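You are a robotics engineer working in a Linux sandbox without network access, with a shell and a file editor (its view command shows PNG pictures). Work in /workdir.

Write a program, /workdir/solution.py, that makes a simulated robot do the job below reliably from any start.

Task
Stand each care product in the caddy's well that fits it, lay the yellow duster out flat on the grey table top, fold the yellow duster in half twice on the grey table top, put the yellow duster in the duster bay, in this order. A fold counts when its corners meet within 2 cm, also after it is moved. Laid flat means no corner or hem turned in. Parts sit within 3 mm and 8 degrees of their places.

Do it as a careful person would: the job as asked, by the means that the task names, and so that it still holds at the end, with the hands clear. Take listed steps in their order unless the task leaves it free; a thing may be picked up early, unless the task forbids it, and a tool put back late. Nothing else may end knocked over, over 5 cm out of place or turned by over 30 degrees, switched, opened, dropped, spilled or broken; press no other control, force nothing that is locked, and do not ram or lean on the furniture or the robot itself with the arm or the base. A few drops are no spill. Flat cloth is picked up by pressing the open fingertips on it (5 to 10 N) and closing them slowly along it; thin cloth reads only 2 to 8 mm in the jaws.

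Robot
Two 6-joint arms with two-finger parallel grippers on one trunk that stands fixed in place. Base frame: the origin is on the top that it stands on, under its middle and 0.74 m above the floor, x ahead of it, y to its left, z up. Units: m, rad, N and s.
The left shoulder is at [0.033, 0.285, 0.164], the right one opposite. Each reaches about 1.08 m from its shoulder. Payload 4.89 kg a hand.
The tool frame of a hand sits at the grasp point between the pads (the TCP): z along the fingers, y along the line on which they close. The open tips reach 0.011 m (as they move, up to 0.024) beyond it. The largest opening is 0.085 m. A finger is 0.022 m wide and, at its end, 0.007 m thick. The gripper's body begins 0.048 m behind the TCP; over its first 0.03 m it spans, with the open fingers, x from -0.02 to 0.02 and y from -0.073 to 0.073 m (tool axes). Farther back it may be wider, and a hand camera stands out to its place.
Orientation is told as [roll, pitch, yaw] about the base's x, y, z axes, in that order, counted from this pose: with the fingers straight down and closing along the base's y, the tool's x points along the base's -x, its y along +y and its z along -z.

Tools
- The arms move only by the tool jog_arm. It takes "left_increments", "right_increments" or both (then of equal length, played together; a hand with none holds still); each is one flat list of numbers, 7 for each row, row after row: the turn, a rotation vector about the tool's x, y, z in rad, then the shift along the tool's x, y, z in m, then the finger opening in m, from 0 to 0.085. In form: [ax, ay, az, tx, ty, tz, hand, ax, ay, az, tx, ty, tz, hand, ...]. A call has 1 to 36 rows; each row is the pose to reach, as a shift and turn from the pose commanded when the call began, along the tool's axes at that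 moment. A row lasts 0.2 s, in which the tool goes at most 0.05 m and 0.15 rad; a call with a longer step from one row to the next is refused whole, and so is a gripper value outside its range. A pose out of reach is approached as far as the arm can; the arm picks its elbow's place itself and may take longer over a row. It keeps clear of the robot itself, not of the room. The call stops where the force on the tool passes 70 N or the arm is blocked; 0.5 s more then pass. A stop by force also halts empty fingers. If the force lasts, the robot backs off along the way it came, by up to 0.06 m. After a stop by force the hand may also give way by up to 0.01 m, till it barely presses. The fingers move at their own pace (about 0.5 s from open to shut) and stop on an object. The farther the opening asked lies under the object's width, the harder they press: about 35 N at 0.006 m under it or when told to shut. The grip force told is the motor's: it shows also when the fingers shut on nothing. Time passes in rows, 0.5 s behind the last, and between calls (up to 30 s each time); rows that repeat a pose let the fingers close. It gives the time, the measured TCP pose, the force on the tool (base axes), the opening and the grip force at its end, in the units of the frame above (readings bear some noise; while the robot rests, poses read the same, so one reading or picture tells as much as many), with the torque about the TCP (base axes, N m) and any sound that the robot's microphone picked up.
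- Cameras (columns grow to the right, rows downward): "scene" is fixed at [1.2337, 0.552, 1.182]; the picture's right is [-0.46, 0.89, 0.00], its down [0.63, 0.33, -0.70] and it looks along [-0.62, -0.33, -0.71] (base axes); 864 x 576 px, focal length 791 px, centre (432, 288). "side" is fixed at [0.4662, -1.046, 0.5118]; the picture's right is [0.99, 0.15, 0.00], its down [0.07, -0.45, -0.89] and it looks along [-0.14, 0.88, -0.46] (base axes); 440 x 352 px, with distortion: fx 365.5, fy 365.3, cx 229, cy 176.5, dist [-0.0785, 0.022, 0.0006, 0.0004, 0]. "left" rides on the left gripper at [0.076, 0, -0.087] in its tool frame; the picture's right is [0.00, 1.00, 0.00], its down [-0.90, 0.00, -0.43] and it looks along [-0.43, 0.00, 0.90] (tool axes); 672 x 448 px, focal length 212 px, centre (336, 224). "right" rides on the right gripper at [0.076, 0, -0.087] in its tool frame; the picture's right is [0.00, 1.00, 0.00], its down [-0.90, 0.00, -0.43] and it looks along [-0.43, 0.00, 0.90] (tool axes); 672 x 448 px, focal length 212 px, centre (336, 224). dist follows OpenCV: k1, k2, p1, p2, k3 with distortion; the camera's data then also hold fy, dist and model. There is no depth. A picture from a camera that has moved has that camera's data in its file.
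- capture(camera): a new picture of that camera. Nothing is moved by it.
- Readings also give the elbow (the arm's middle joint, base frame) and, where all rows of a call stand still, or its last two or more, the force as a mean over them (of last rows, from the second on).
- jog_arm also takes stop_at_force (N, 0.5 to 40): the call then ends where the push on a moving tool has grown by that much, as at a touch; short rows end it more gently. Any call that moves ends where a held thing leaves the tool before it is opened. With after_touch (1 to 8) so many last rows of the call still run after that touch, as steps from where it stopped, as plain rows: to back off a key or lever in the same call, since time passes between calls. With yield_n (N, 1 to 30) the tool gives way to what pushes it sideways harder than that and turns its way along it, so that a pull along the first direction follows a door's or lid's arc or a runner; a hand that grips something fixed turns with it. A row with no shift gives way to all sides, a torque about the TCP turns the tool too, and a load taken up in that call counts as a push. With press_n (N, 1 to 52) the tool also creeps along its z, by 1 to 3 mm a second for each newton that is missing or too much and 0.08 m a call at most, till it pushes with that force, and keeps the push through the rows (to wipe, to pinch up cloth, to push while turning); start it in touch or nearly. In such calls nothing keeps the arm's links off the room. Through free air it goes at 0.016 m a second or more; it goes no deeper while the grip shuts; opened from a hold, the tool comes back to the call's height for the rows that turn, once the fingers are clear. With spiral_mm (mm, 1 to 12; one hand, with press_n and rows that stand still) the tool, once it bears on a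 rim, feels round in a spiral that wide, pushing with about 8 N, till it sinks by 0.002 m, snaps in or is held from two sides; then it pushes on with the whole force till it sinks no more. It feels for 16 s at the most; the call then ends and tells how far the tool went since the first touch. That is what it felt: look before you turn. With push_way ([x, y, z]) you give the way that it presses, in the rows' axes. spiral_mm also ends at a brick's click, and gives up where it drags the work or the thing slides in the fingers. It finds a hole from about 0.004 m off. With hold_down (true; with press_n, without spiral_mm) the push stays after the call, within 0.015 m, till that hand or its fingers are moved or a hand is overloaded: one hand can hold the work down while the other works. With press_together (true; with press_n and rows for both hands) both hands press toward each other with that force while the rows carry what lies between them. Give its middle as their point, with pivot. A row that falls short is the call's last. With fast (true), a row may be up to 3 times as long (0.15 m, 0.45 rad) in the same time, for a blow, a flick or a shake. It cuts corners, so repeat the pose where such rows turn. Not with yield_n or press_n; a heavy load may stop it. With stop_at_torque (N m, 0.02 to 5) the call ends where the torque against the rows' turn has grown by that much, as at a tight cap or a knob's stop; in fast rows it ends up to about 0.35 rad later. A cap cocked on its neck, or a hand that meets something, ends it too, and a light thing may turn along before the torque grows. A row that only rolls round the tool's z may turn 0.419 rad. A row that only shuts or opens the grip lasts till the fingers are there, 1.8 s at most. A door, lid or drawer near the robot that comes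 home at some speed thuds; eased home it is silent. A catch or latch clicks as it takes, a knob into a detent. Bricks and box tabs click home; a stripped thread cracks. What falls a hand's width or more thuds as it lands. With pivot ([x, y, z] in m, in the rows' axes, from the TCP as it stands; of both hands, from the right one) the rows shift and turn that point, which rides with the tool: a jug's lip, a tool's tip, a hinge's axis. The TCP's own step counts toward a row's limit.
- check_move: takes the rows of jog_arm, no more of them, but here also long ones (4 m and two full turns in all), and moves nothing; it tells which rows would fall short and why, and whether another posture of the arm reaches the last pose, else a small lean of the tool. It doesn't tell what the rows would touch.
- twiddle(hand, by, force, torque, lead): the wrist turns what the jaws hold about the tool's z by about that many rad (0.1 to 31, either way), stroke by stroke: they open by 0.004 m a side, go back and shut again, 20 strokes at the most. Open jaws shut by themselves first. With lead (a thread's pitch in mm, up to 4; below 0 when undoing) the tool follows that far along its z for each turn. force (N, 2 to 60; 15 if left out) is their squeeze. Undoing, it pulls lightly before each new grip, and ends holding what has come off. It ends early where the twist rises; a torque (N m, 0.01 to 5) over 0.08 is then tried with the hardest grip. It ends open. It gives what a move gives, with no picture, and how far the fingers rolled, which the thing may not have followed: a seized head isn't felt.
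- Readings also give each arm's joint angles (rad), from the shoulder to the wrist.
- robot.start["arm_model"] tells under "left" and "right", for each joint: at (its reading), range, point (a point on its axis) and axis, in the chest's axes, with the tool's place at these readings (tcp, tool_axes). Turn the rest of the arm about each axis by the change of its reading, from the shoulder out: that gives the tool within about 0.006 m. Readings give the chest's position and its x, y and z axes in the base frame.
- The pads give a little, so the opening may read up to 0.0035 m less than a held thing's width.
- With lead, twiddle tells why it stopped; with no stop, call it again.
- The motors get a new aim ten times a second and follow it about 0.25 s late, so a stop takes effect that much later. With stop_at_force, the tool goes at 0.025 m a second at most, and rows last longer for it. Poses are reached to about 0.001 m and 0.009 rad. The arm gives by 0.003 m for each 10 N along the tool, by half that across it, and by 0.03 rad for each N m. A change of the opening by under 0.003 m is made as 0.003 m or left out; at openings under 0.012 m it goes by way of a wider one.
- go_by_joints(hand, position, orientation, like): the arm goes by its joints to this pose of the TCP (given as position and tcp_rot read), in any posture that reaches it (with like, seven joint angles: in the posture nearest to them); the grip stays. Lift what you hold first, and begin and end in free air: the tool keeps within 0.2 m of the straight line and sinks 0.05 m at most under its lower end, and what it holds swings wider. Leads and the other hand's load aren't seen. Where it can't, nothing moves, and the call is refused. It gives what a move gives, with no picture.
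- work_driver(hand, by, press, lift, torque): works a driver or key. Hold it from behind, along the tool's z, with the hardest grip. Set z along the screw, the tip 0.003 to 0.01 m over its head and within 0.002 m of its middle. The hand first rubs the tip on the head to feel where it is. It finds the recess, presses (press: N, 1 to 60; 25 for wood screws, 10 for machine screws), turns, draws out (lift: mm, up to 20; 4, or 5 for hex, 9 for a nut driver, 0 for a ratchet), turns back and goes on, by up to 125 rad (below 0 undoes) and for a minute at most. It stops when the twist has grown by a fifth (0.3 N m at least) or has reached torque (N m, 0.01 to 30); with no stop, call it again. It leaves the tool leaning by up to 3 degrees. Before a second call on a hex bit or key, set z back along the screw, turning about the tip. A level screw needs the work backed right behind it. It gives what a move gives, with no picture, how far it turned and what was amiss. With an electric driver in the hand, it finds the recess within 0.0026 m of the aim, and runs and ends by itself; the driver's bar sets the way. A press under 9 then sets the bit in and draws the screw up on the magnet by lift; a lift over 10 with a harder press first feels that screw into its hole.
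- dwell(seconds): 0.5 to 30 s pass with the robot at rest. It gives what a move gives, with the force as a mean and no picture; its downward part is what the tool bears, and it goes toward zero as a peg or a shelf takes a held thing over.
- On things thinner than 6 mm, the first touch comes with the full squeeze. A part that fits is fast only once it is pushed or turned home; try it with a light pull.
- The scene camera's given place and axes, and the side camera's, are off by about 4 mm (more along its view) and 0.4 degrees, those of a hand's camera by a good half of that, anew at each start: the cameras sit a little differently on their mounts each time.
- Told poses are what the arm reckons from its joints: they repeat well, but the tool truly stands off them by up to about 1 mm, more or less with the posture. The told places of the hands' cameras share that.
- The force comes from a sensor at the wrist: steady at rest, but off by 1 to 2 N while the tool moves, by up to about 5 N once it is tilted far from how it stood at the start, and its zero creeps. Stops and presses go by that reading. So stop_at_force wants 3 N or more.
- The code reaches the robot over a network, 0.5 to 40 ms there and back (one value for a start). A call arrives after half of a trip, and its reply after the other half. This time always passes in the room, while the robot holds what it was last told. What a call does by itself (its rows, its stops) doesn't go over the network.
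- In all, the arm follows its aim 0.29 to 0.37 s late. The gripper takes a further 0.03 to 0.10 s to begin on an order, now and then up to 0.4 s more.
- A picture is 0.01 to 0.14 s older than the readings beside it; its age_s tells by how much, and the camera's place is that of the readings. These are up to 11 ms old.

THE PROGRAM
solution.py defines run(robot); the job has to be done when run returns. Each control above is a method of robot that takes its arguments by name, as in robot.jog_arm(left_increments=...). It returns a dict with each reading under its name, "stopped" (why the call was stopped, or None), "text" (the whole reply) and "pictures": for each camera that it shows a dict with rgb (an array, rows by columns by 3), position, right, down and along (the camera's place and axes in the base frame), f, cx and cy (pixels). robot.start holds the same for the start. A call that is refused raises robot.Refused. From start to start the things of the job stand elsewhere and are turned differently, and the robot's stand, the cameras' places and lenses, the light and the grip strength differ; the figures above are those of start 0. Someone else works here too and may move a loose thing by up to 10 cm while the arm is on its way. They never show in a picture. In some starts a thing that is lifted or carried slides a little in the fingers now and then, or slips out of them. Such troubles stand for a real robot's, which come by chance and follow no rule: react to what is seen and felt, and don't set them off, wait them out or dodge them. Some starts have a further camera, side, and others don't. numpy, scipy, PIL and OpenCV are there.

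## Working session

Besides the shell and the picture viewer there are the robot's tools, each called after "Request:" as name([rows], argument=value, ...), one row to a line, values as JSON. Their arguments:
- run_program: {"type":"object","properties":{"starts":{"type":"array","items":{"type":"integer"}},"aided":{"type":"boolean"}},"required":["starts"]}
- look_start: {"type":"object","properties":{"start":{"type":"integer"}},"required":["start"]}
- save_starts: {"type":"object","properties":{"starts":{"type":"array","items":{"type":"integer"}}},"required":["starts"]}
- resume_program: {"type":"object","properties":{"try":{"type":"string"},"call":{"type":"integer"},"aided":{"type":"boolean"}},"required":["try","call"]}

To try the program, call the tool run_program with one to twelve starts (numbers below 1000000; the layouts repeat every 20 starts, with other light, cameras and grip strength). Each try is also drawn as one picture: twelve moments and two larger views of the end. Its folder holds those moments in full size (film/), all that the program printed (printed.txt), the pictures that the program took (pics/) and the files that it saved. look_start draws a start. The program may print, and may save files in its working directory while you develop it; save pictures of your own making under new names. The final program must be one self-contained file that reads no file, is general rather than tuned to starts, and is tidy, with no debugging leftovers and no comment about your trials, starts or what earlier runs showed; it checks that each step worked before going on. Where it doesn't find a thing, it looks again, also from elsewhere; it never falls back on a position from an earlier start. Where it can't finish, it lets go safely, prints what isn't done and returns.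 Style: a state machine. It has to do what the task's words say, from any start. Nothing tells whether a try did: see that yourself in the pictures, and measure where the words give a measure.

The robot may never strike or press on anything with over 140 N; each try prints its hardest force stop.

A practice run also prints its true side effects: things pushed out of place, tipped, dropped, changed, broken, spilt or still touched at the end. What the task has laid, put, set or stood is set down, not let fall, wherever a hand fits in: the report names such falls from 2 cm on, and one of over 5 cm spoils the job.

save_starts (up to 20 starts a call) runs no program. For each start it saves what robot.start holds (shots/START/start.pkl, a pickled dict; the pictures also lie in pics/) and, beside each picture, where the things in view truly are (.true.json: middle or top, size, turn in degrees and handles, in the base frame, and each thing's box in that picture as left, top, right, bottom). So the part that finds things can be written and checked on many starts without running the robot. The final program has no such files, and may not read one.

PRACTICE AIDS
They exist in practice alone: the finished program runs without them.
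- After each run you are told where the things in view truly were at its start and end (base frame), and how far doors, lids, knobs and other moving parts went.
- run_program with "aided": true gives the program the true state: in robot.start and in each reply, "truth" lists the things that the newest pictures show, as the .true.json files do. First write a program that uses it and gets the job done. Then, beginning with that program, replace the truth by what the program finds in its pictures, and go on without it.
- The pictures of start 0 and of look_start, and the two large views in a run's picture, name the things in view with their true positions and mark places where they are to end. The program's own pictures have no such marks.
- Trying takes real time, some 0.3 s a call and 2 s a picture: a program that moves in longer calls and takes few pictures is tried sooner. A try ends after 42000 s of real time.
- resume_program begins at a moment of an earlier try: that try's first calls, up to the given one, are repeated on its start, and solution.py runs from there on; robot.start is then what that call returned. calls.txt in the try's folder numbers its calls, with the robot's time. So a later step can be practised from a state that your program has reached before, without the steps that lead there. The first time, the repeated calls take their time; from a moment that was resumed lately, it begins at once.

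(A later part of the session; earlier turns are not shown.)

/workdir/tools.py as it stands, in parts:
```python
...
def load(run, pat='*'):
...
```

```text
truly, at the end (base frame, m): oak oil bottle middle [0.25, 0.35, 0.059], turned -160.0 degrees; touch-up paint pot middle [0.253, 0.509, 0.036], turned 135.0 degrees; wax brush middle [0.243, 0.405, 0.059], turned 138.0 degrees; scratch pen middle [0.242, 0.45, 0.044], turned 67.0 degrees; beeswax tin middle [0.303, 0.431, 0.028], turned 31.0 degrees; glue bottle middle [0.31, 0.356, 0.05], turned 127.0 degrees; wax filler stick middle [0.313, 0.503, 0.036], turned 180.0 degrees; yellow duster middle [0.333, 0.126, 0.017], its own corners [[0.388, 0.047, 0.001], [0.321, 0.132, 0.001], [0.316, 0.247, 0.001], [0.425, 0.115, 0.001]], 28% lying open; grey table top top [0.25, 0.1, 0.0], turned 90.0 degrees; duster bay top [0.442, 0.43, 0.006], turned 90.0 degrees; oak caddy middle [0.385, 0.43, 0.017], turned 90.0 degrees
09, 0.355, 0.078] 0
[181.8] {'name': 'glue bottle', 'centre': [0.309, 0.355, 0.078], 'size': [0.03, 0.03, 0.088], 'yaw': 127.0, 'tilt': 0, 'foot_top_z': [0.034, 0.122]}
[184.0] insert True [-0.0001, -0.0003, 0.0002, 0.0, 0.002, -0.003] [-0.3, 0.3, 0.5]
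[184.0]    truth moved glue bottle [0.309, 0.355, 0.078] -> [0.31, 0.356, 0.05] 0
[186.3] END glue bottle [0.31, 0.356, 0.05] 0 [0.311, 0.356, 0.006]
[186.3] PLAN oil bottle left [0.325, -0.1, 0.0768, -0.0, 0.0, 0.0] [0.251, 0.3505, 0.0828, -2.0944, 0.0, 0.0]
[199.0] down None [-0.0025, 0.0007, -0.0005, -0.005, 0.0, -0.002]
[203.6] grip 0.0369 22.1 [0.0, 0.3, 0.1]
[204.9] lifted 0.0369 21.8 [-0.3, 0.5, -1.3]
[204.9]    truth moved oak oil bottle [0.325, -0.099, 0.053] -> [0.322, -0.099, 0.188] 0
[208.8]    truth moved oak oil bottle [0.322, -0.099, 0.188] -> [0.25, 0.35, 0.188] 0
[210.1] above [-0.0008, 0.0007, -0.0001, -0.0066, -0.003, -0.002]
[212.7] settled [0.0003, -0.0003, -0.0001, -0.0066, -0.003, -0.002] 0.0369
[212.7]    truth moved oak oil bottle [0.25, 0.35, 0.188] -> [0.251, 0.35, 0.087] 0
[212.7] {'name': 'oak oil bottle', 'centre': [0.251, 0.35, 0.087], 'size': [0.038, 0.038, 0.105], 'yaw': -161.0, 'tilt': 0, 'foot_top_z': [0.034, 0.14]}
[214.8] insert True [-0.0005, -0.0006, -0.0008, -0.0066, -0.003, -0.002] [0.1, 0.1, 1.0]
[214.8]    truth moved oak oil bottle [0.251, 0.35, 0.087] -> [0.25, 0.35, 0.059] 0
[217.2] END oil bottle [0.25, 0.35, 0.059] 0 [0.251, 0.3505, 0.006]
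[217.2] PLAN wax brush left [0.303, -0.273, 0.08, 0.7854, -0.2, 0.0] [0.2437, 0.4023, 0.086, 1.8326, -0.2, 0.0]
[226.3] down None [-0.0027, 0.0003, -0.0008, -0.0034, 0.001, 0.002]
[230.2] grip 0.0232 35.0 [0.2, -0.3, -0.4]
[231.5] lifted 0.0232 34.7 [0.3, 0.1, -1.0]
[231.5]    truth moved wax brush [0.304, -0.271, 0.053] -> [0.302, -0.271, 0.188] 0
[235.4]    truth moved wax brush [0.302, -0.271, 0.188] -> [0.243, 0.404, 0.189] 1
[236.7] above [0.0005, 0.0001, 0.0002, -0.0086, -0.001, -0.005]
[237.6] settled [-0.0, 0.0002, 0.0003, -0.0086, -0.001, -0.005] 0.0228
[237.6]    truth moved wax brush [0.243, 0.404, 0.189] -> [0.243, 0.404, 0.089] 1
[237.6] {'name': 'wax brush', 'centre': [0.243, 0.404, 0.089], 'size': [0.025, 0.025, 0.106], 'yaw': 138.0, 'tilt': 1, 'foot_top_z': [0.036, 0.142]}
[239.5] insert False [-0.0004, 0.0003, -0.0017, -0.0086, -0.001, -0.004] [-0.4, -0.1, 2.4]
[239.5]    truth moved wax brush [0.243, 0.404, 0.089] -> [0.243, 0.404, 0.059] 1
[241.9] END wax brush [0.243, 0.405, 0.059] 0 [0.243, 0.405, 0.006]

start 12: the program ran to its end; ended at 222 s after 174 calls; force stops 0; side effects: none; picture: runs/004_start12/film.png
truly, at the start (base frame, m): oak oil bottle middle [0.383, -0.061, 0.053], turned -118.0 degrees; touch-up paint pot middle [0.145, -0.306, 0.03], turned -52.0 degrees; wax brush middle [0.168, -0.218, 0.053], turned 121.0 degrees; scratch pen middle [0.302, -0.105, 0.038], turned 117.0 degrees; beeswax tin middle [0.432, -0.203, 0.022], turned -14.0 degrees; glue bottle middle [0.275, -0.05, 0.044], turned 140.0 degrees; wax filler stick middle [0.504, -0.038, 0.03], turned -3.0 degrees; yellow duster middle [0.373, 0.08, 0.017], its own corners [[0.412, -0.008, 0.001], [0.342, 0.078, 0.001], [0.371, 0.205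, 0.001], [0.475, 0.038, 0.001]], 35% lying open; grey table top top [0.25, 0.1, 0.0], turned 90.0 degrees; duster bay top [0.442, 0.43, 0.006], turned 90.0 degrees; oak caddy middle [0.385, 0.43, 0.017], turned 90.0 degrees
truly, at the end (base frame, m): oak oil bottle middle [0.251, 0.351, 0.059], turned 120.0 degrees; touch-up paint pot middle [0.254, 0.507, 0.036], turned 144.0 degrees; wax brush middle [0.244, 0.405, 0.059], turned -89.0 degrees; scratch pen middle [0.241, 0.45, 0.044], turned 103.0 degrees; beeswax tin middle [0.303, 0.43, 0.028], turned -14.0 degrees; glue bottle middle [0.311, 0.356, 0.05], turned 141.0 degrees; wax filler stick middle [0.313, 0.503, 0.036], turned 0.0 degrees; yellow duster middle [0.373, 0.08, 0.017], its own corners [[0.412, -0.008, 0.001], [0.342, 0.078, 0.001], [0.371, 0.205, 0.001], [0.475, 0.038, 0.001]], 35% lying open; grey table top top [0.25, 0.1, 0.0], turned 90.0 degrees; duster bay top [0.442, 0.43, 0.006], turned 90.0 degrees; oak caddy middle [0.385, 0.43, 0.017], turned 90.0 degrees
9] -> [0.312, 0.356, 0.079] 0
[163.9] {'name': 'glue bottle', 'centre': [0.312, 0.356, 0.079], 'size': [0.03, 0.03, 0.088], 'yaw': 141.0, 'tilt': 0, 'foot_top_z': [0.035, 0.123]}
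[166.1] insert True [-0.0002, 0.0003, -0.0005, -0.003, 0.002, 0.004] [0.1, -0.6, 0.9]
[166.1]    truth moved glue bottle [0.312, 0.356, 0.079] -> [0.311, 0.356, 0.05] 0
[168.4] END glue bottle [0.311, 0.356, 0.05] 0 [0.311, 0.356, 0.006]
[168.4] PLAN oil bottle left [0.383, -0.061, 0.0768, -0.0, 0.0, 0.0] [0.251, 0.3505, 0.0828, -2.0944, 0.0, 0.0]
[175.1] down None [-0.0001, -0.0001, -0.0004, -0.004, 0.002, 0.004]
[176.2] grip 0.0372 13.2 [-1.4, -0.4, 3.0]
[177.5] lifted 0.0372 13.1 [-1.0, -0.3, -1.4]
[177.5]    truth moved oak oil bottle [0.383, -0.061, 0.053] -> [0.383, -0.061, 0.187] 0
[181.5]    truth moved oak oil bottle [0.383, -0.061, 0.187] -> [0.251, 0.35, 0.187] 0
[182.8] above [-0.0002, 0.0, 0.0003, -0.0036, 0.0, -0.002]
[182.8] settled [-0.0002, 0.0, 0.0003, -0.0036, 0.0, -0.002] 0.0367
[182.8]    truth moved oak oil bottle [0.251, 0.35, 0.187] -> [0.251, 0.35, 0.087] 0
[182.8] {'name': 'oak oil bottle', 'centre': [0.251, 0.35, 0.087], 'size': [0.038, 0.038, 0.105], 'yaw': 120.0, 'tilt': 0, 'foot_top_z': [0.034, 0.139]}
[185.0] insert True [0.0001, 0.0004, -0.0001, -0.0036, 0.0, -0.002] [-1.1, -0.6, 0.5]
[185.0]    truth moved oak oil bottle [0.251, 0.35, 0.087] -> [0.251, 0.351, 0.059] 0
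[187.3] END oil bottle [0.251, 0.351, 0.059] 0 [0.251, 0.3505, 0.006]
[187.3] PLAN wax brush right [0.1653, -0.2173, 0.08, -0.2618, -0.2, 0.0] [0.245, 0.403, 0.086, 2.3562, -0.2, 0.0]
[198.4] down None [-0.0024, -0.0016, -0.001, -0.0002, 0.001, 0.0]
[201.2] grip 0.0235 17.1 [-0.5, -0.8, 1.0]
[202.5] lifted 0.0235 17.1 [0.4, -0.8, -0.5]
[202.5]    truth moved wax brush [0.168, -0.219, 0.053] -> [0.165, -0.219, 0.187] 0
[208.1]    truth moved wax brush [0.165, -0.219, 0.187] -> [0.24, 0.402, 0.186] 0
[209.4] above [-0.0034, -0.0028, -0.0021, -0.0002, 0.001, -0.002]
[211.9] settled [0.0003, -0.0001, 0.0001, -0.0012, 0.001, 0.0] 0.0235
[211.9]    truth moved wax brush [0.24, 0.402, 0.186] -> [0.244, 0.405, 0.086] 0
[211.9] {'name': 'wax brush', 'centre': [0.244, 0.405, 0.086], 'size': [0.025, 0.025, 0.106], 'yaw': -89.0, 'tilt': 0, 'foot_top_z': [0.033, 0.14]}
[214.1] insert True [0.0006, 0.0, 0.0005, -0.0002, 0.001, -0.002] [0.2, 0.6, 0.3]
[214.1]    truth moved wax brush [0.244, 0.405, 0.086] -> [0.244, 0.405, 0.059] 0
[216.4] END wax brush [0.244, 0.405, 0.059] 0 [0.243, 0.405, 0.006]

start 14: the program ran to its end; ended at 219 s after 173 calls; force stops 0; side effects: none; picture: runs/004_start14/film.png
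truly, at the start (base frame, m): oak oil bottle middle [0.55, -0.244, 0.053], turned -20.0 degrees; touch-up paint pot middle [0.436, -0.305, 0.03], turned -174.0 degrees; wax brush middle [0.187, -0.215, 0.053], turned 101.0 degrees; scratch pen middle [0.191, -0.164, 0.038], turned 62.0 degrees; beeswax tin middle [0.256, -0.054, 0.022], turned -102.0 degrees; glue bottle middle [0.379, -0.175, 0.044], turned 144.0 degrees; wax filler stick middle [0.127, -0.174, 0.03], turned 41.0 degrees; yellow duster middle [0.322, 0.076, 0.021], its own corners [[0.367, 0.017, 0.001], [0.308, 0.087, 0.002], [0.308, 0.188, 0.002], [0.371, 0.034, 0.022]], 27% lying open; duster bay top [0.442, 0.43, 0.006], turned 90.0 degrees; oak caddy middle [0.385, 0.43, 0.017], turned 90.0 degrees
truly, at the end (base frame, m): oak oil bottle middle [0.551, -0.178, 0.019], turned 0.0 degrees; touch-up paint pot middle [0.254, 0.507, 0.036], turned -173.0 degrees; wax brush middle [0.243, 0.405, 0.059], turned 101.0 degrees; scratch pen middle [0.241, 0.45, 0.044], turned -28.0 degrees; beeswax tin middle [0.304, 0.43, 0.028], turned -102.0 degrees; glue bottle middle [0.31, 0.355, 0.05], turned 144.0 degrees; wax filler stick middle [0.314, 0.503, 0.036], turned 180.0 degrees; yellow duster middle [0.322, 0.076, 0.021], its own corners [[0.367, 0.017, 0.001], [0.308, 0.087, 0.002], [0.308, 0.188, 0.002], [0.371, 0.034, 0.022]], 27% lying open; duster bay top [0.442, 0.43, 0.006], turned 90.0 degrees; oak caddy middle [0.385, 0.43, 0.017], turned 90.0 degrees
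glue bottle [0.379, -0.175, 0.044] -> [0.378, -0.176, 0.179] 0
[156.6]    truth moved glue bottle [0.378, -0.176, 0.179] -> [0.31, 0.356, 0.179] 0
[157.9] above [0.0004, -0.0006, 0.0002, -0.004, 0.0, 0.0]
[160.6] settled [0.0003, -0.0005, -0.0003, -0.004, 0.0, 0.0] 0.0295
[160.6]    truth moved glue bottle [0.31, 0.356, 0.179] -> [0.311, 0.355, 0.078] 0
[160.6] {'name': 'glue bottle', 'centre': [0.311, 0.355, 0.078], 'size': [0.03, 0.03, 0.088], 'yaw': 144.0, 'tilt': 0, 'foot_top_z': [0.034, 0.122]}
[162.8] insert True [-0.0003, -0.0006, 0.0001, -0.004, -0.002, 0.0] [0.8, 0.4, 0.0]
[162.8]    truth moved glue bottle [0.311, 0.355, 0.078] -> [0.311, 0.355, 0.05] 0
[165.0] END glue bottle [0.31, 0.355, 0.05] 0 [0.311, 0.356, 0.006]
[165.0] PLAN oil bottle left [0.55, -0.244, 0.0768, -0.0, 0.0, 0.0] [0.251, 0.3505, 0.0828, -2.0944, 0.0, 0.0]
[178.2] down None [0.0009, -0.0005, -0.0011, 0.0, -0.002, 0.0]
[182.7] grip 0.0372 13.7 [-0.6, 0.0, 0.3]
[184.0] TROUBLE stopped in row 3 (left hand): the held thing left the tool; the commanded pose is now the measured one
time: 184.0
left_position: [0.5505, -0.2436, 0.2105]
left_tcp_rot: [-0.002, -0.005, 0.0]
left_wrist_force: [-0.3, -0.3, -0.1]
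left_wrist_torque: [0.03, -0.04, 0.0]
left_width: 0.0331
left_gripper_force: 0.1
left_joint angles: [0.771, 0.857, 0.0, 0.689, 1.552, 1.573, 0.771]
left_elbow: [0.2849, 0.191
[184.0]    truth moved oak oil bottle [0.55, -0.245, 0.053] -> [0.551, -0.178, 0.019] 90
[186.3] tipped oil bottle
[186.3] PLAN wax brush right [0.1907, -0.215, 0.0798, 0.0, 0.26, 0.0] [0.2467, 0.405, 0.0858, 0.0, 0.26, 0.0]
[197.6] down None [0.0002, 0.0001, -0.0005, -0.002, 0.0, 0.0]
[199.4] grip 0.0232 16.5 [0.7, 1.1, -0.2]
[200.8] lifted 0.0232 17.2 [0.7, 0.9, -0.6]
[200.8]    truth moved wax brush [0.187, -0.215, 0.053] -> [0.187, -0.214, 0.188] 0
[204.8]    truth moved wax brush [0.187, -0.214, 0.188] -> [0.245, 0.406, 0.189] 0
[206.2] above [0.0031, 0.0002, -0.0007, -0.002, 0.0, 0.002]
[208.9] settled [0.0005, 0.0005, 0.0006, -0.002, 0.0, 0.0] 0.0228
[208.9]    truth moved wax brush [0.245, 0.406, 0.189] -> [0.243, 0.406, 0.09] 0
[208.9] {'name': 'wax brush', 'centre': [0.243, 0.406, 0.09], 'size': [0.025, 0.025, 0.106], 'yaw': 101.0, 'tilt': 0, 'foot_top_z': [0.037, 0.143]}
[211.1] insert True [0.0003, 0.0003, -0.0024, -0.002, 0.0, 0.0] [0.7, 1.3, 0.6]
[211.1]    truth moved wax brush [0.243, 0.406, 0.09] -> [0.243, 0.405, 0.059] 0
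[213.5] END wax brush [0.243, 0.405, 0.059] 0 [0.243, 0.405, 0.006]

start 15: the program crashed; ended at 247 s after 182 calls; force stops 0; side effects: none; picture: runs/004_start15/film.png
truly, at the start (base frame, m): oak oil bottle middle [0.316, -0.141, 0.053], turned 62.0 degrees; touch-up paint pot middle [0.06, -0.239, 0.03], turned 119.0 degrees; wax brush middle [0.213, -0.249, 0.053], turned 72.0 degrees; scratch pen middle [0.329, -0.285, 0.038], turned 102.0 degrees; beeswax tin middle [0.445, -0.109, 0.022], turned 121.0 degrees; glue bottle middle [0.264, -0.274, 0.044], turned 101.0 degrees; wax filler stick middle [0.182, -0.196, 0.03], turned 135.0 degrees; yellow duster middle [0.383, 0.017, 0.018], its own corners [[0.452, -0.056, 0.001], [0.378, 0.03, 0.004], [0.347, 0.131, 0.001], [0.468, 0.007, 0.001]], 28% lying open; grey table top top [0.25, 0.0, 0.0], turned 90.0 degrees; duster bay top [0.442, 0.33, 0.006], turned 90.0 degrees; oak caddy middle [0.385, 0.33, 0.017], turned 90.0 degrees
truly, at the end (base frame, m): oak oil bottle middle [0.25, 0.251, 0.059], turned 61.0 degrees; touch-up paint pot middle [0.254, 0.409, 0.036], turned 29.0 degrees; wax brush middle [0.243, 0.306, 0.059], turned 100.0 degrees; scratch pen middle [0.242, 0.35, 0.044], turned 147.0 degrees; beeswax tin middle [0.303, 0.331, 0.028], turned 107.0 degrees; glue bottle middle [0.31, 0.257, 0.05], turned -78.0 degrees; wax filler stick middle [0.313, 0.404, 0.036], turned 180.0 degrees; yellow duster middle [0.383, 0.015, 0.017], its own corners [[0.449, -0.055, 0.001], [0.379, 0.029, 0.004], [0.347, 0.131, 0.001], [0.468, 0.007, 0.001]], 28% lying open; grey table top top [0.25, 0.0, 0.0], turned 90.0 degrees; duster bay top [0.442, 0.33, 0.006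], turned 90.0 degrees; oak caddy middle [0.385, 0.331, 0.017], turned 90.0 degrees
.0, 0.7, 0.0] [0.2519, 0.3074, 0.0829, 0.2618, 0.7, 0.0]
[207.7] down None [-0.0007, 0.0019, 0.0011, -0.004, 0.0, 0.004]
[210.3] grip 0.0228 21.7 [-0.2, 0.6, -1.6]
[211.8] lifted 0.0228 21.9 [-0.2, 0.3, -1.7]
[211.8]    truth moved wax brush [0.212, -0.248, 0.053] -> [0.212, -0.247, 0.189] 0
[215.1]    truth moved wax brush [0.212, -0.247, 0.189] -> [0.243, 0.307, 0.191] 0
[216.4] above [0.002, 0.0016, 0.0018, -0.0088, 0.003, 0.002]
[219.0] settled [0.0003, -0.0002, -0.0001, -0.0088, 0.003, 0.0] 0.0228
[219.0]    truth moved wax brush [0.243, 0.307, 0.191] -> [0.242, 0.305, 0.087] 0
[219.0] {'name': 'wax brush', 'centre': [0.242, 0.305, 0.087], 'size': [0.025, 0.025, 0.106], 'yaw': 87.0, 'tilt': 0, 'foot_top_z': [0.034, 0.14]}
[220.4] insert True [0.0003, -0.0005, 0.0177, -0.0088, 0.001, 0.0] [-0.5, 0.2, -1.8]
[220.4]    truth moved wax brush [0.242, 0.305, 0.087] -> [0.242, 0.305, 0.077] 0
[238.9] spiral None [-0.0003, -0.0002, -0.0028, 0.0332, 0.002, 0.012] [-0.2, 2.8, 3.9]
time: 238.9
left_position: [0.4982, 0.5013, 0.3999]
left_tcp_rot: [-0.002, -0.004, 0.002]
left_wrist_force: [-0.3, 0.3, -1.0]
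left_mean force: [-0.2, 0.2, -0.93]
left_wrist_torque: [-0.05, -0.03, -0.02]
left_width: 0.0485
left_gripper_force: 0.1
left_joint angles: [-0.49, -0.15, 0.0, 1.573, 1.426, 1.567, -0.489]
left_elbow: [0.0072, 0.3841, 0.5838]
right_position: [0.2516, 0.3072, 0.0801]
right_tcp_rot: [0.012, 0.702, 0.295]
right_wrist_force: [-0.2, 2.8, 3.9]
right_mean force: [-0.77, -0.05, 5.
[238.9]    truth moved wax brush [0.242, 0.305, 0.077] -> [0.242, 0.305, 0.059] 1
[241.7] END wax brush [0.243, 0.306, 0.059] 0 [0.243, 0.305, 0.006]
Traceback (most recent call last):
  File "solution.py", line 598, in run
    for h in HANDS: park(h)
                    ~~~~^^^
  File "solution.py", line 548, in park
    if norm(H.aim[h]-PARKED[h])>.01: H.travel(h,PARKED[h],things())
                                     ~~~~~~~~^^^^^^^^^^^^^^^^^^^^^^
  File "solution.py", line 459, in travel
    self.go({hand: way}, openings=None if opening is None else {hand: opening})
    ~~~~~~~^^^^^^^^^^^^^^^^^^^^^^^^^^^^^^^^^^^^^^^^^^^^^^^^^^^^^^^^^^^^^^^^^^^^
  File "solution.py", line 411, in go
    raise Trouble(f"the {hand} hand fell short")
<run_path>.Trouble: the right hand fell short
```

```bash
cd /workdir; for d in runs/004_start*; do echo "== $d"; grep -h "TROUBLE\|spiral\|no plan\|tipped\|no clear\|insert2" $d/printed.txt | cut -c1-170; done; echo; grep -h "\] grip\|lifted\|PLAN\|TROUBLE\|insert\|settled" runs/004_start7/printed.txt | cut -c1-130 | head -50
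```

```text
== runs/004_start0
== runs/004_start1
[138.9] spiral None [-0.0002, 0.0004, -0.0009, 0.005, -0.012, 0.002] [5.4, -3.6, 10.5]
[182.8] spiral None [0.0007, -0.0009, -0.0009, 0.0406, -0.006, -0.004] [1.2, -2.6, 7.7]
[277.4] spiral None [0.0003, -0.0017, -0.0057, 0.0048, 0.016, 0.004] [1.4, -3.1, 6.4]
== runs/004_start12
== runs/004_start14
[184.0] TROUBLE stopped in row 3 (left hand): the held thing left the tool; the commanded pose is now the measured one
[186.3] tipped oil bottle
== runs/004_start15
[238.9] spiral None [-0.0003, -0.0002, -0.0028, 0.0332, 0.002, 0.012] [-0.2, 2.8, 3.9]
== runs/004_start2
[219.9] TROUBLE the right hand fell short
[222.6] tipped wax brush
== runs/004_start3
== runs/004_start4
== runs/004_start5
== runs/004_start6
== runs/004_start7
[77.2] TROUBLE stopped in row 4 (right hand): the held thing left the tool; the commanded pose is now the measured one
[142.3] TROUBLE stopped in row 3 (left hand): the held thing left the tool; the commanded pose is now the measured one
[144.8] tipped scratch pen
[161.7] TROUBLE stopped in row 4 (right hand): the held thing left the tool; the commanded pose is now the measured one
[164.1] tipped glue bottle
== runs/004_start9
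[162.8] TROUBLE stopped in row 4 (right hand): the held thing left the tool; the commanded pose is now the measured one

[40.3] PLAN beeswax tin right [0.393, -0.397, 0.0477, 0.0, 0.0, 0.0] [0.3025, 0.33, 0.0537, -0.2618, 0.0, 0.0]
[51.6] grip 0.0555 20.8 [0.0, -0.1, 0.0]
[52.9] lifted 0.0555 20.3 [0.2, 0.0, -1.2]
[61.0] settled [-0.0007, 0.0, -0.0001, -0.0002, -0.002, -0.002] 0.0555
[63.0] insert True [-0.0003, 0.0004, 0.0003, -0.0002, -0.004, -0.002] [0.0, 0.4, 0.0]
[65.4] PLAN paint pot right [0.532, -0.129, 0.0583, -0.0, 0.26, 0.0] [0.2569, 0.4062, 0.0643, -0.2618, 0.26, 0.0]
[75.8] grip 0.0467 21.3 [-0.8, -0.3, -0.4]
[77.2] TROUBLE stopped in row 4 (right hand): the held thing left the tool; the commanded pose is now the measured one
[79.4] PLAN paint pot right [0.523, -0.139, 0.0583, -0.0, 0.26, 0.0] [0.2569, 0.4062, 0.0643, -0.2618, 0.26, 0.0]
[88.2] grip 0.0465 21.2 [-1.1, 0.0, -0.4]
[89.5] lifted 0.0465 20.8 [-0.4, -0.1, -2.6]
[96.9] settled [-0.0001, 0.0003, 0.0002, -0.0012, -0.002, 0.0] 0.0465
[99.0] insert True [0.0006, 0.0006, 0.0002, -0.0012, -0.002, 0.0] [-0.3, 0.5, 0.7]
[101.4] PLAN filler stick right [0.478, -0.252, 0.0615, -0.0349, 0.0, 0.0] [0.313, 0.4035, 0.0675, 0.0, 0.0, 0.0]
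[112.5] grip 0.018 21.4 [0.6, 0.2, -0.5]
[114.0] lifted 0.018 21.4 [0.3, -0.1, -0.8]
[121.8] settled [0.0005, -0.0004, -0.0007, -0.005, -0.009, 0.002] 0.018
[124.2] insert True [0.0003, -0.0003, -0.0002, -0.005, -0.007, 0.002] [0.2, 0.0, 0.3]
[126.5] PLAN scratch pen left [0.3391, -0.212, 0.0742, 0.0, -0.2, 0.0] [0.2413, 0.3472, 0.0802, 1.309, -0.2, 0.0]
[141.1] grip 0.0168 20.3 [0.6, 0.4, 0.7]
[142.3] TROUBLE stopped in row 3 (left hand): the held thing left the tool; the commanded pose is now the measured one
[144.8] PLAN glue bottle right [0.159, -0.162, 0.0617, 0.0, 0.0, 0.0] [0.311, 0.256, 0.0677, 3.1416, 0.0, 0.0]
[158.8] grip 0.0295 17.5 [0.2, -0.4, -0.1]
[160.3] lifted 0.0295 17.3 [0.6, -0.3, -1.4]
[161.7] TROUBLE stopped in row 4 (right hand): the held thing left the tool; the commanded pose is now the measured one
[164.1] PLAN oil bottle left [0.5315, -0.3413, 0.0766, -0.2618, -0.2, 0.0] [0.2485, 0.2505, 0.0826, 0.0, -0.2, 0.0]
[180.6] grip 0.0372 17.0 [0.2, 0.8, 1.0]
[182.1] lifted 0.0372 17.0 [-0.5, 0.3, -0.6]
[189.9] settled [-0.0007, 0.0007, -0.0002, 0.002, 0.006, -0.002] 0.0372
[192.1] insert True [-0.0005, 0.0005, 0.0001, 0.002, 0.006, -0.002] [0.7, 0.1, 1.2]
[194.4] PLAN wax brush left [0.289, -0.342, 0.0803, 0.5236, 0.0, 0.0] [0.243, 0.305, 0.0863, -1.0472, 0.0, 0.0]
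[205.2] grip 0.0232 21.5 [0.2, 0.5, 0.9]
[207.4] lifted 0.0235 30.6 [0.3, 0.3, -0.3]
[215.4] settled [-0.0005, 0.0003, 0.0007, 0.0032, 0.0, -0.003] 0.0235
[217.2] insert True [0.0001, -0.0001, 0.0067, 0.0032, 0.0, -0.003] [0.1, 0.3, 1.2]
```

```bash
cd /workdir; cat >> tools.py <<'EOF'
def caps(run,pat='*'):
    out=[]
    for f in sorted(glob.glob(f'{run}/cap_*_{pat}.pkl')):
        c=pickle.load(open(f,'rb')); c['rgb']=cv2.imdecode(c['png'],1)[:,:,::-1].copy(); c['file']=f; out.append(c)
    return out
EOF
python3 - <<'EOF'
from tools import *
N={'beeswax tin':'beeswax tin','paint pot':'touch-up paint pot','filler stick':'wax filler stick','scratch pen':'scratch pen','glue bottle':'glue bottle','oil bottle':'oak oil bottle','wax brush':'wax brush'}
# disturbances: truth moved on the table while not held; slides in the hand
for r in sorted(glob.glob('runs/004_*')):
    last={}; out=[]
    C=[pickle.load(open(f,'rb')) for f in sorted(glob.glob(r+'/cap_*.pkl'))]
    for c in C:
        for n,t in c['truth'].items():
            if 'tilt' in t:
                o=last.get(n)
                if o and o['foot_top_z'][0]<.002 and t['foot_top_z'][0]<.002 and np.hypot(*np.subtract(o['centre'],t['centre'])[:2])>.0035: out.append(('MOVED',n,c['tag'],o['centre'],t['centre']))
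                last[n]=t
        w=c['tag'].split(' ',1)
        if w[0]=='gripped': g=c['truth'][N[w[1]]]['centre'][2]-c['poses'][c['cam']][2]
        if w[0] in('lifted','over','above'):
            t=c['truth'][N[w[1]]]; d=t['centre'][2]-c['poses'][c['cam']][2]-g
            if abs(d)>.0022 or t['tilt']>1: out.append((c['tag'],round(d,4),t['tilt'])); g+=d
    print(r,out)
EOF
```

```text
runs/004_start0 []
runs/004_start1 []
runs/004_start12 []
runs/004_start14 [('MOVED', 'oak oil bottle', 'trouble oil bottle', [0.55, -0.245, 0.053], [0.551, -0.178, 0.019])]
runs/004_start15 []
runs/004_start2 [('MOVED', 'wax brush', 'extra', [0.181, -0.35, 0.053], [0.183, -0.354, 0.054])]
runs/004_start3 [('above filler stick', np.float64(-0.0026), 0), ('over glue bottle', np.float64(-0.0042), 0)]
runs/004_start4 [('over glue bottle', np.float64(-0.0039), 0)]
runs/004_start5 [('MOVED', 'touch-up paint pot', 'hover paint pot', [0.421, -0.256, 0.03], [0.381, -0.299, 0.03])]
runs/004_start6 []
runs/004_start7 [('MOVED', 'touch-up paint pot', 'trouble paint pot', [0.529, -0.13, 0.03], [0.52, -0.139, 0.03]), ('MOVED', 'scratch pen', 'trouble2 scratch pen', [0.35, -0.207, 0.039], [0.382, -0.181, 0.009]), ('lifted wax brush', np.float64(-0.0114), 1), ('over wax brush', np.float64(0.0042), 1)]
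runs/004_start9 [('MOVED', 'glue bottle', 'trouble glue bottle', [0.516, -0.354, 0.044], [0.513, -0.347, 0.044])]
```

```bash
cd /workdir && ls -la . src exp runs v | head -120 && cat src/00_head.py src/10_arms.py
```

```text
.:
total 68
drwxr-xr-x  9 agent agent  4096 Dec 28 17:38 .
drwxr-xr-x 22 root  root   4096 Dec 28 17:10 ..
drwxr-xr-x  2 agent agent  4096 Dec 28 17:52 exp
drwxr-xr-x  2 agent agent  4096 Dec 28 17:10 pics
drwxr-xr-x 17 agent agent  4096 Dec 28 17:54 runs
drwxr-xr-x 22 agent agent  4096 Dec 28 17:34 shots
-rw-r--r--  1 agent agent 26907 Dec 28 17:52 solution.py
drwxr-xr-x  2 agent agent  4096 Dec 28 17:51 src
drwxr-xr-x  3 agent agent  4096 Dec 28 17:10 start0
-rw-r--r--  1 agent agent  2314 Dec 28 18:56 tools.py
drwxr-xr-x  2 agent agent  4096 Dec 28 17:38 v

exp:
total 36
drwxr-xr-x 2 agent agent 4096 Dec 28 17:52 .
drwxr-xr-x 9 agent agent 4096 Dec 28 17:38 ..
-rw-r--r-- 1 agent agent 3162 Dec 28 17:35 base0.py
-rw-r--r-- 1 agent agent 1112 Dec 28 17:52 dev.py
-rw-r--r-- 1 agent agent 1175 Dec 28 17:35 e1.py
-rw-r--r-- 1 agent agent 1701 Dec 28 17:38 e2.py
-rw-r--r-- 1 agent agent 4872 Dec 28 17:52 e3.py
-rw-r--r-- 1 agent agent 1626 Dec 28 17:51 t_plan.py

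runs:
total 68
drwxr-xr-x 17 agent agent 4096 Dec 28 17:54 .
drwxr-xr-x  9 agent agent 4096 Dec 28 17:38 ..
drwxr-xr-x  4 agent agent 4096 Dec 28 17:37 002_start0
drwxr-xr-x  4 agent agent 4096 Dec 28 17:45 003_start0
drwxr-xr-x  4 agent agent 4096 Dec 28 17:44 003_start6
drwxr-xr-x  4 agent agent 4096 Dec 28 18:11 004_start0
drwxr-xr-x  4 agent agent 4096 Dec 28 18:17 004_start1
drwxr-xr-x  4 agent agent 4096 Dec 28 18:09 004_start12
drwxr-xr-x  4 agent agent 4096 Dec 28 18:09 004_start14
drwxr-xr-x  4 agent agent 4096 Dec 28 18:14 004_start15
drwxr-xr-x  4 agent agent 4096 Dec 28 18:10 004_start2
drwxr-xr-x  4 agent agent 4096 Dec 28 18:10 004_start3
drwxr-xr-x  4 agent agent 4096 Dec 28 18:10 004_start4
drwxr-xr-x  4 agent agent 4096 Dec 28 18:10 004_start5
drwxr-xr-x  4 agent agent 4096 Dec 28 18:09 004_start6
drwxr-xr-x  4 agent agent 4096 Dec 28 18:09 004_start7
drwxr-xr-x  4 agent agent 4096 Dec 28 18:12 004_start9

src:
total 36
drwxr-xr-x 2 agent agent 4096 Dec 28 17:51 .
drwxr-xr-x 9 agent agent 4096 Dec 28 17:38 ..
-rw-r--r-- 1 agent agent 1604 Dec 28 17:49 00_head.py
-rw-r--r-- 1 agent agent 6186 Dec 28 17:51 10_arms.py
-rw-r--r-- 1 agent agent 3850 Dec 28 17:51 20_things.py
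-rw-r--r-- 1 agent agent 7097 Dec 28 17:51 30_motion.py
-rw-r--r-- 1 agent agent 2186 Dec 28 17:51 50_plan.py

v:
total 23904
drwxr-xr-x 2 agent agent    4096 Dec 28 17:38 .
drwxr-xr-x 9 agent agent    4096 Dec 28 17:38 ..
-rw-r--r-- 1 agent agent 3045352 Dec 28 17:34 dusters.png
-rw-r--r-- 1 agent agent 3194973 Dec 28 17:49 g.png
-rw-r--r-- 1 agent agent 2772983 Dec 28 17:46 g2.png
-rw-r--r-- 1 agent agent 3107865 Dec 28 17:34 scenes0.png
-rw-r--r-- 1 agent agent 2995832 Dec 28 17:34 scenes1.png
-rw-r--r-- 1 agent agent 3153037 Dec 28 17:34 scenes2.png
-rw-r--r-- 1 agent agent 3163072 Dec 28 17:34 scenes3.png
-rw-r--r-- 1 agent agent 3021632 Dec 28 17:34 scenes4.png
"""Stand seven care products in their wells, then spread, fold and stow a duster.

The job is a state machine (class Job, at the end). Below it lie a model of the
two arms, a motion layer, and the picture analysis for caddy, products and cloth.

A pose is the array [x, y, z, yaw, pitch, roll] of a hand's grasp point in the
base frame. Its yaw is not wrapped: it stays within half a turn of the arm's
heading, so that a straight line between two poses never winds up the wrist.
"""
import itertools
import math
from dataclasses import dataclass

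import cv2
import numpy as np
from scipy import ndimage, optimize, signal
from scipy.spatial.transform import Rotation

HANDS = ("left", "right")
OTHER = {"left": "right", "right": "left"}
UP = np.array([0.0, 0.0, 1.0])
OPEN = 0.085


class Trouble(Exception):
    """A step has not worked; the state machine decides how to go on."""


def norm(v):
    return np.linalg.norm(v, axis=-1)


def unit(v):
    v = np.asarray(v, float)
    return v / np.maximum(norm(v), 1e-9)[..., None]


def dot(a, b):
    return (a * b).sum(-1)


def wrap(angle, period=2 * math.pi):
    return (angle + period / 2) % period - period / 2


def bearing(v):
    v = np.asarray(v)
    return np.arctan2(v[..., 1], v[..., 0])


def direction(angle):
    return np.stack([np.cos(angle), np.sin(angle)], -1)


def across(v):
    """The plane vector v turned left by a right angle."""
    return np.stack([-v[..., 1], v[..., 0]], -1)


def at_height(xy, z):
    xy = np.asarray(xy, float)[..., :2]
    return np.concatenate([xy, np.broadcast_to(z, xy.shape[:-1])[..., None]], -1)


# ---------------------------------------------------------------- the arms

UPPER_ARM, FOREARM, WRIST_LINK, TOOL_LENGTH = 0.425, 0.392, 0.1, 0.242
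SHOULDER_SIDE, FOREARM_SIDE, WRIST_SIDE = 0.138, 0.007, 0.134
WRIST_TURN = 2.95
FINGERS_DOWN = np.diag([-1.0, 1.0, -1.0])
MAST = [((0.0, 0.0, 0.03), (-0.02, 0.0, 0.09), 3, 0.048),
        ((-0.02, 0.0, 0.10), (-0.24, 0.0, 1.0), 24, 0.030)]


def make_pose(place, yaw=0.0, pitch=0.0, roll=0.0):
    place = np.asarray(place, float)
    parts = np.broadcast_arrays(place[..., 0], place[..., 1], place[..., 2], yaw, pitch, roll)
    return np.stack(parts, -1)


def moved(pose, shift=(0.0, 0.0, 0.0), z=None):
    pose = np.array(pose, float)
    pose[..., :len(shift)] += shift
    if z is not None:
        pose[..., 2] = z
    return pose


def tool_axes(pose):
    pose = np.asarray(pose, float)
    turn = Rotation.from_euler("ZYX", pose.reshape(-1, 6)[:, 3:]).as_matrix()
    return (turn @ FINGERS_DOWN).reshape(pose.shape[:-1] + (3, 3))


def tip_length(opening):
    """How far the fingertips reach beyond the grasp point."""
    return math.sqrt(0.0571 ** 2 - (opening / 2 - 0.0049) ** 2) - 0.0325


def strung(links):
    """Balls (centres, radii) along links given as (start, end, count, radius)."""
    centres = [np.linspace(a, b, n, axis=-2) for a, b, n, _ in links]
    radii = [np.full(n, r) for _, _, n, r in links]
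    return np.concatenate(centres, -2), np.concatenate(radii)


def joined(*balls):
    return np.concatenate([c for c, _ in balls], -2), np.concatenate([r for _, r in balls])


def ball_gap(a, b):
    """The least distance between two sets of balls."""
    (p, r), (q, s) = a, b
    square = dot(p, p)[..., None] + dot(q, q)[..., None, :] - 2 * p @ np.swapaxes(q, -1, -2)
    return (np.sqrt(np.maximum(square, 0)) - r[:, None] - s).min((-1, -2))


def finger_balls(opening):
    """Both fingers with their links, in the tool frame."""
    half, tip = opening / 2, tip_length(opening)
    knuckle = (0.055 + 0.008 * opening / OPEN, -0.063 - 0.024 * opening / OPEN)
    links = []
    for x, y in itertools.product((-1, 1), repeat=2):
        pad, joint = y * (half + 0.0035), (0.007 * x, y * (half + 0.024), tip - 0.051)
        links += [((0.007 * x, pad, tip - 0.004), (0.007 * x, pad, tip - 0.034), 4, 0.005),
                  ((0.007 * x, y * (half + 0.010), tip - 0.040), joint, 2, 0.009),
                  (joint, (0.007 * x, y * knuckle[0], knuckle[1]), 3, 0.011),
                  ((0.013 * x, y * (half + 0.008), tip - 0.046), (0.013 * x, y * 0.014, -0.075), 3, 0.008)]
    return strung(links)


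PALM = strung([((0, -0.028, -0.068), (0, 0.028, -0.068), 3, 0.021),
               ((0, 0, -0.105), (0, 0, -0.20), 4, 0.042),
               ((-0.046, -0.01, -0.092), (-0.046, 0.01, -0.092), 2, 0.022),
               ((0.055, 0, -0.108), (0.080, 0, -0.094), 2, 0.020)])


class Arm:
    """Closed-form kinematics of one arm, elbow up, for one pose or many."""

    def __init__(self, start, hand):
        self.foot = np.add(start["chest position"], start["arm_model"][hand]["point"][0])
        self.inward = -1.0 if hand == "left" else 1.0

    def heading(self, pose):
        wrist = pose[..., :3] - TOOL_LENGTH * tool_axes(pose)[..., 2] - self.foot
        side = np.arcsin(WRIST_SIDE / np.maximum(norm(wrist[..., :2]), WRIST_SIDE))
        return bearing(wrist) - self.inward * side

    def unwound(self, pose):
        pose = np.array(pose, float)
        heading = self.heading(pose)
        pose[..., 3] = heading + wrap(pose[..., 3] - heading)
        return pose

    def body(self, pose, opening):
        """The arm's parts as balls, and the slack (m) left to its reach and joints."""
        pose = np.asarray(pose, float)
        axes, heading = tool_axes(pose), self.heading(pose)
        fingers = axes[..., 2]
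        ahead = at_height(direction(heading), 0.0)
        side = self.inward * np.cross(UP, ahead)
        link = unit(np.cross(fingers, self.inward * side))
        wrist = pose[..., :3] - TOOL_LENGTH * fingers
        bend = wrist - WRIST_LINK * link
        out, high = dot(bend - self.foot, ahead), bend[..., 2] - self.foot[2]
        span = np.hypot(out, high)
        cosine = (UPPER_ARM ** 2 + span ** 2 - FOREARM ** 2) / (2 * UPPER_ARM * np.maximum(span, 1e-3))
        lean = np.arctan2(out, high) - np.arccos(np.clip(cosine, -1, 1))
        foot = np.broadcast_to(self.foot, ahead.shape)
        elbow = foot + UPPER_ARM * (np.sin(lean)[..., None] * ahead + np.cos(lean)[..., None] * UP)
        end = bend - (WRIST_SIDE - FOREARM_SIDE) * side
        local, radii = joined(finger_balls(opening), PALM)
        slack = np.minimum.reduce([
            UPPER_ARM + FOREARM - 0.006 - span, span - 0.14, 0.2 * (lean + 1.55),
            norm((wrist - self.foot)[..., :2]) - WRIST_SIDE - 0.015,
            0.2 * (WRIST_TURN - np.abs(pose[..., 3] - heading))])
        return {
            "slack": slack,
            "hand": (pose[..., None, :3] + local @ np.swapaxes(axes, -1, -2), radii),
            "wrist": strung([(wrist, wrist - 0.02 * fingers, 2, 0.046),
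                             (wrist, bend - 0.02 * link, 4, 0.044),
                             (bend, end - 0.02 * side, 4, 0.044)]),
            "forearm": strung([(end, elbow + FOREARM_SIDE * side, 10, 0.047)]),
            "trunk": strung([(foot - 0.15 * UP, foot - 0.11 * UP, 2, 0.076),
                             (foot - 0.06 * UP, foot + 0.02 * UP, 3, 0.064),
                             (foot, foot + 0.165 * side, 5, 0.064),
                             (foot + SHOULDER_SIDE * side, elbow + SHOULDER_SIDE * side, 11, 0.056),
                             (elbow, elbow + 0.165 * side, 4, 0.064)]),
        }


def whole(body):
    return joined(*(body[part] for part in ("hand", "wrist", "forearm", "trunk")))


def own_gap(body):
    """The room that an arm keeps from its limits, from itself and from the mast."""
    far = joined(body["hand"], body["wrist"])
    return np.minimum.reduce([body["slack"] + 0.02, ball_gap(far, body["trunk"]),
                              ball_gap(body["hand"], body["forearm"]),
                              ball_gap(whole(body), strung(MAST))])
```

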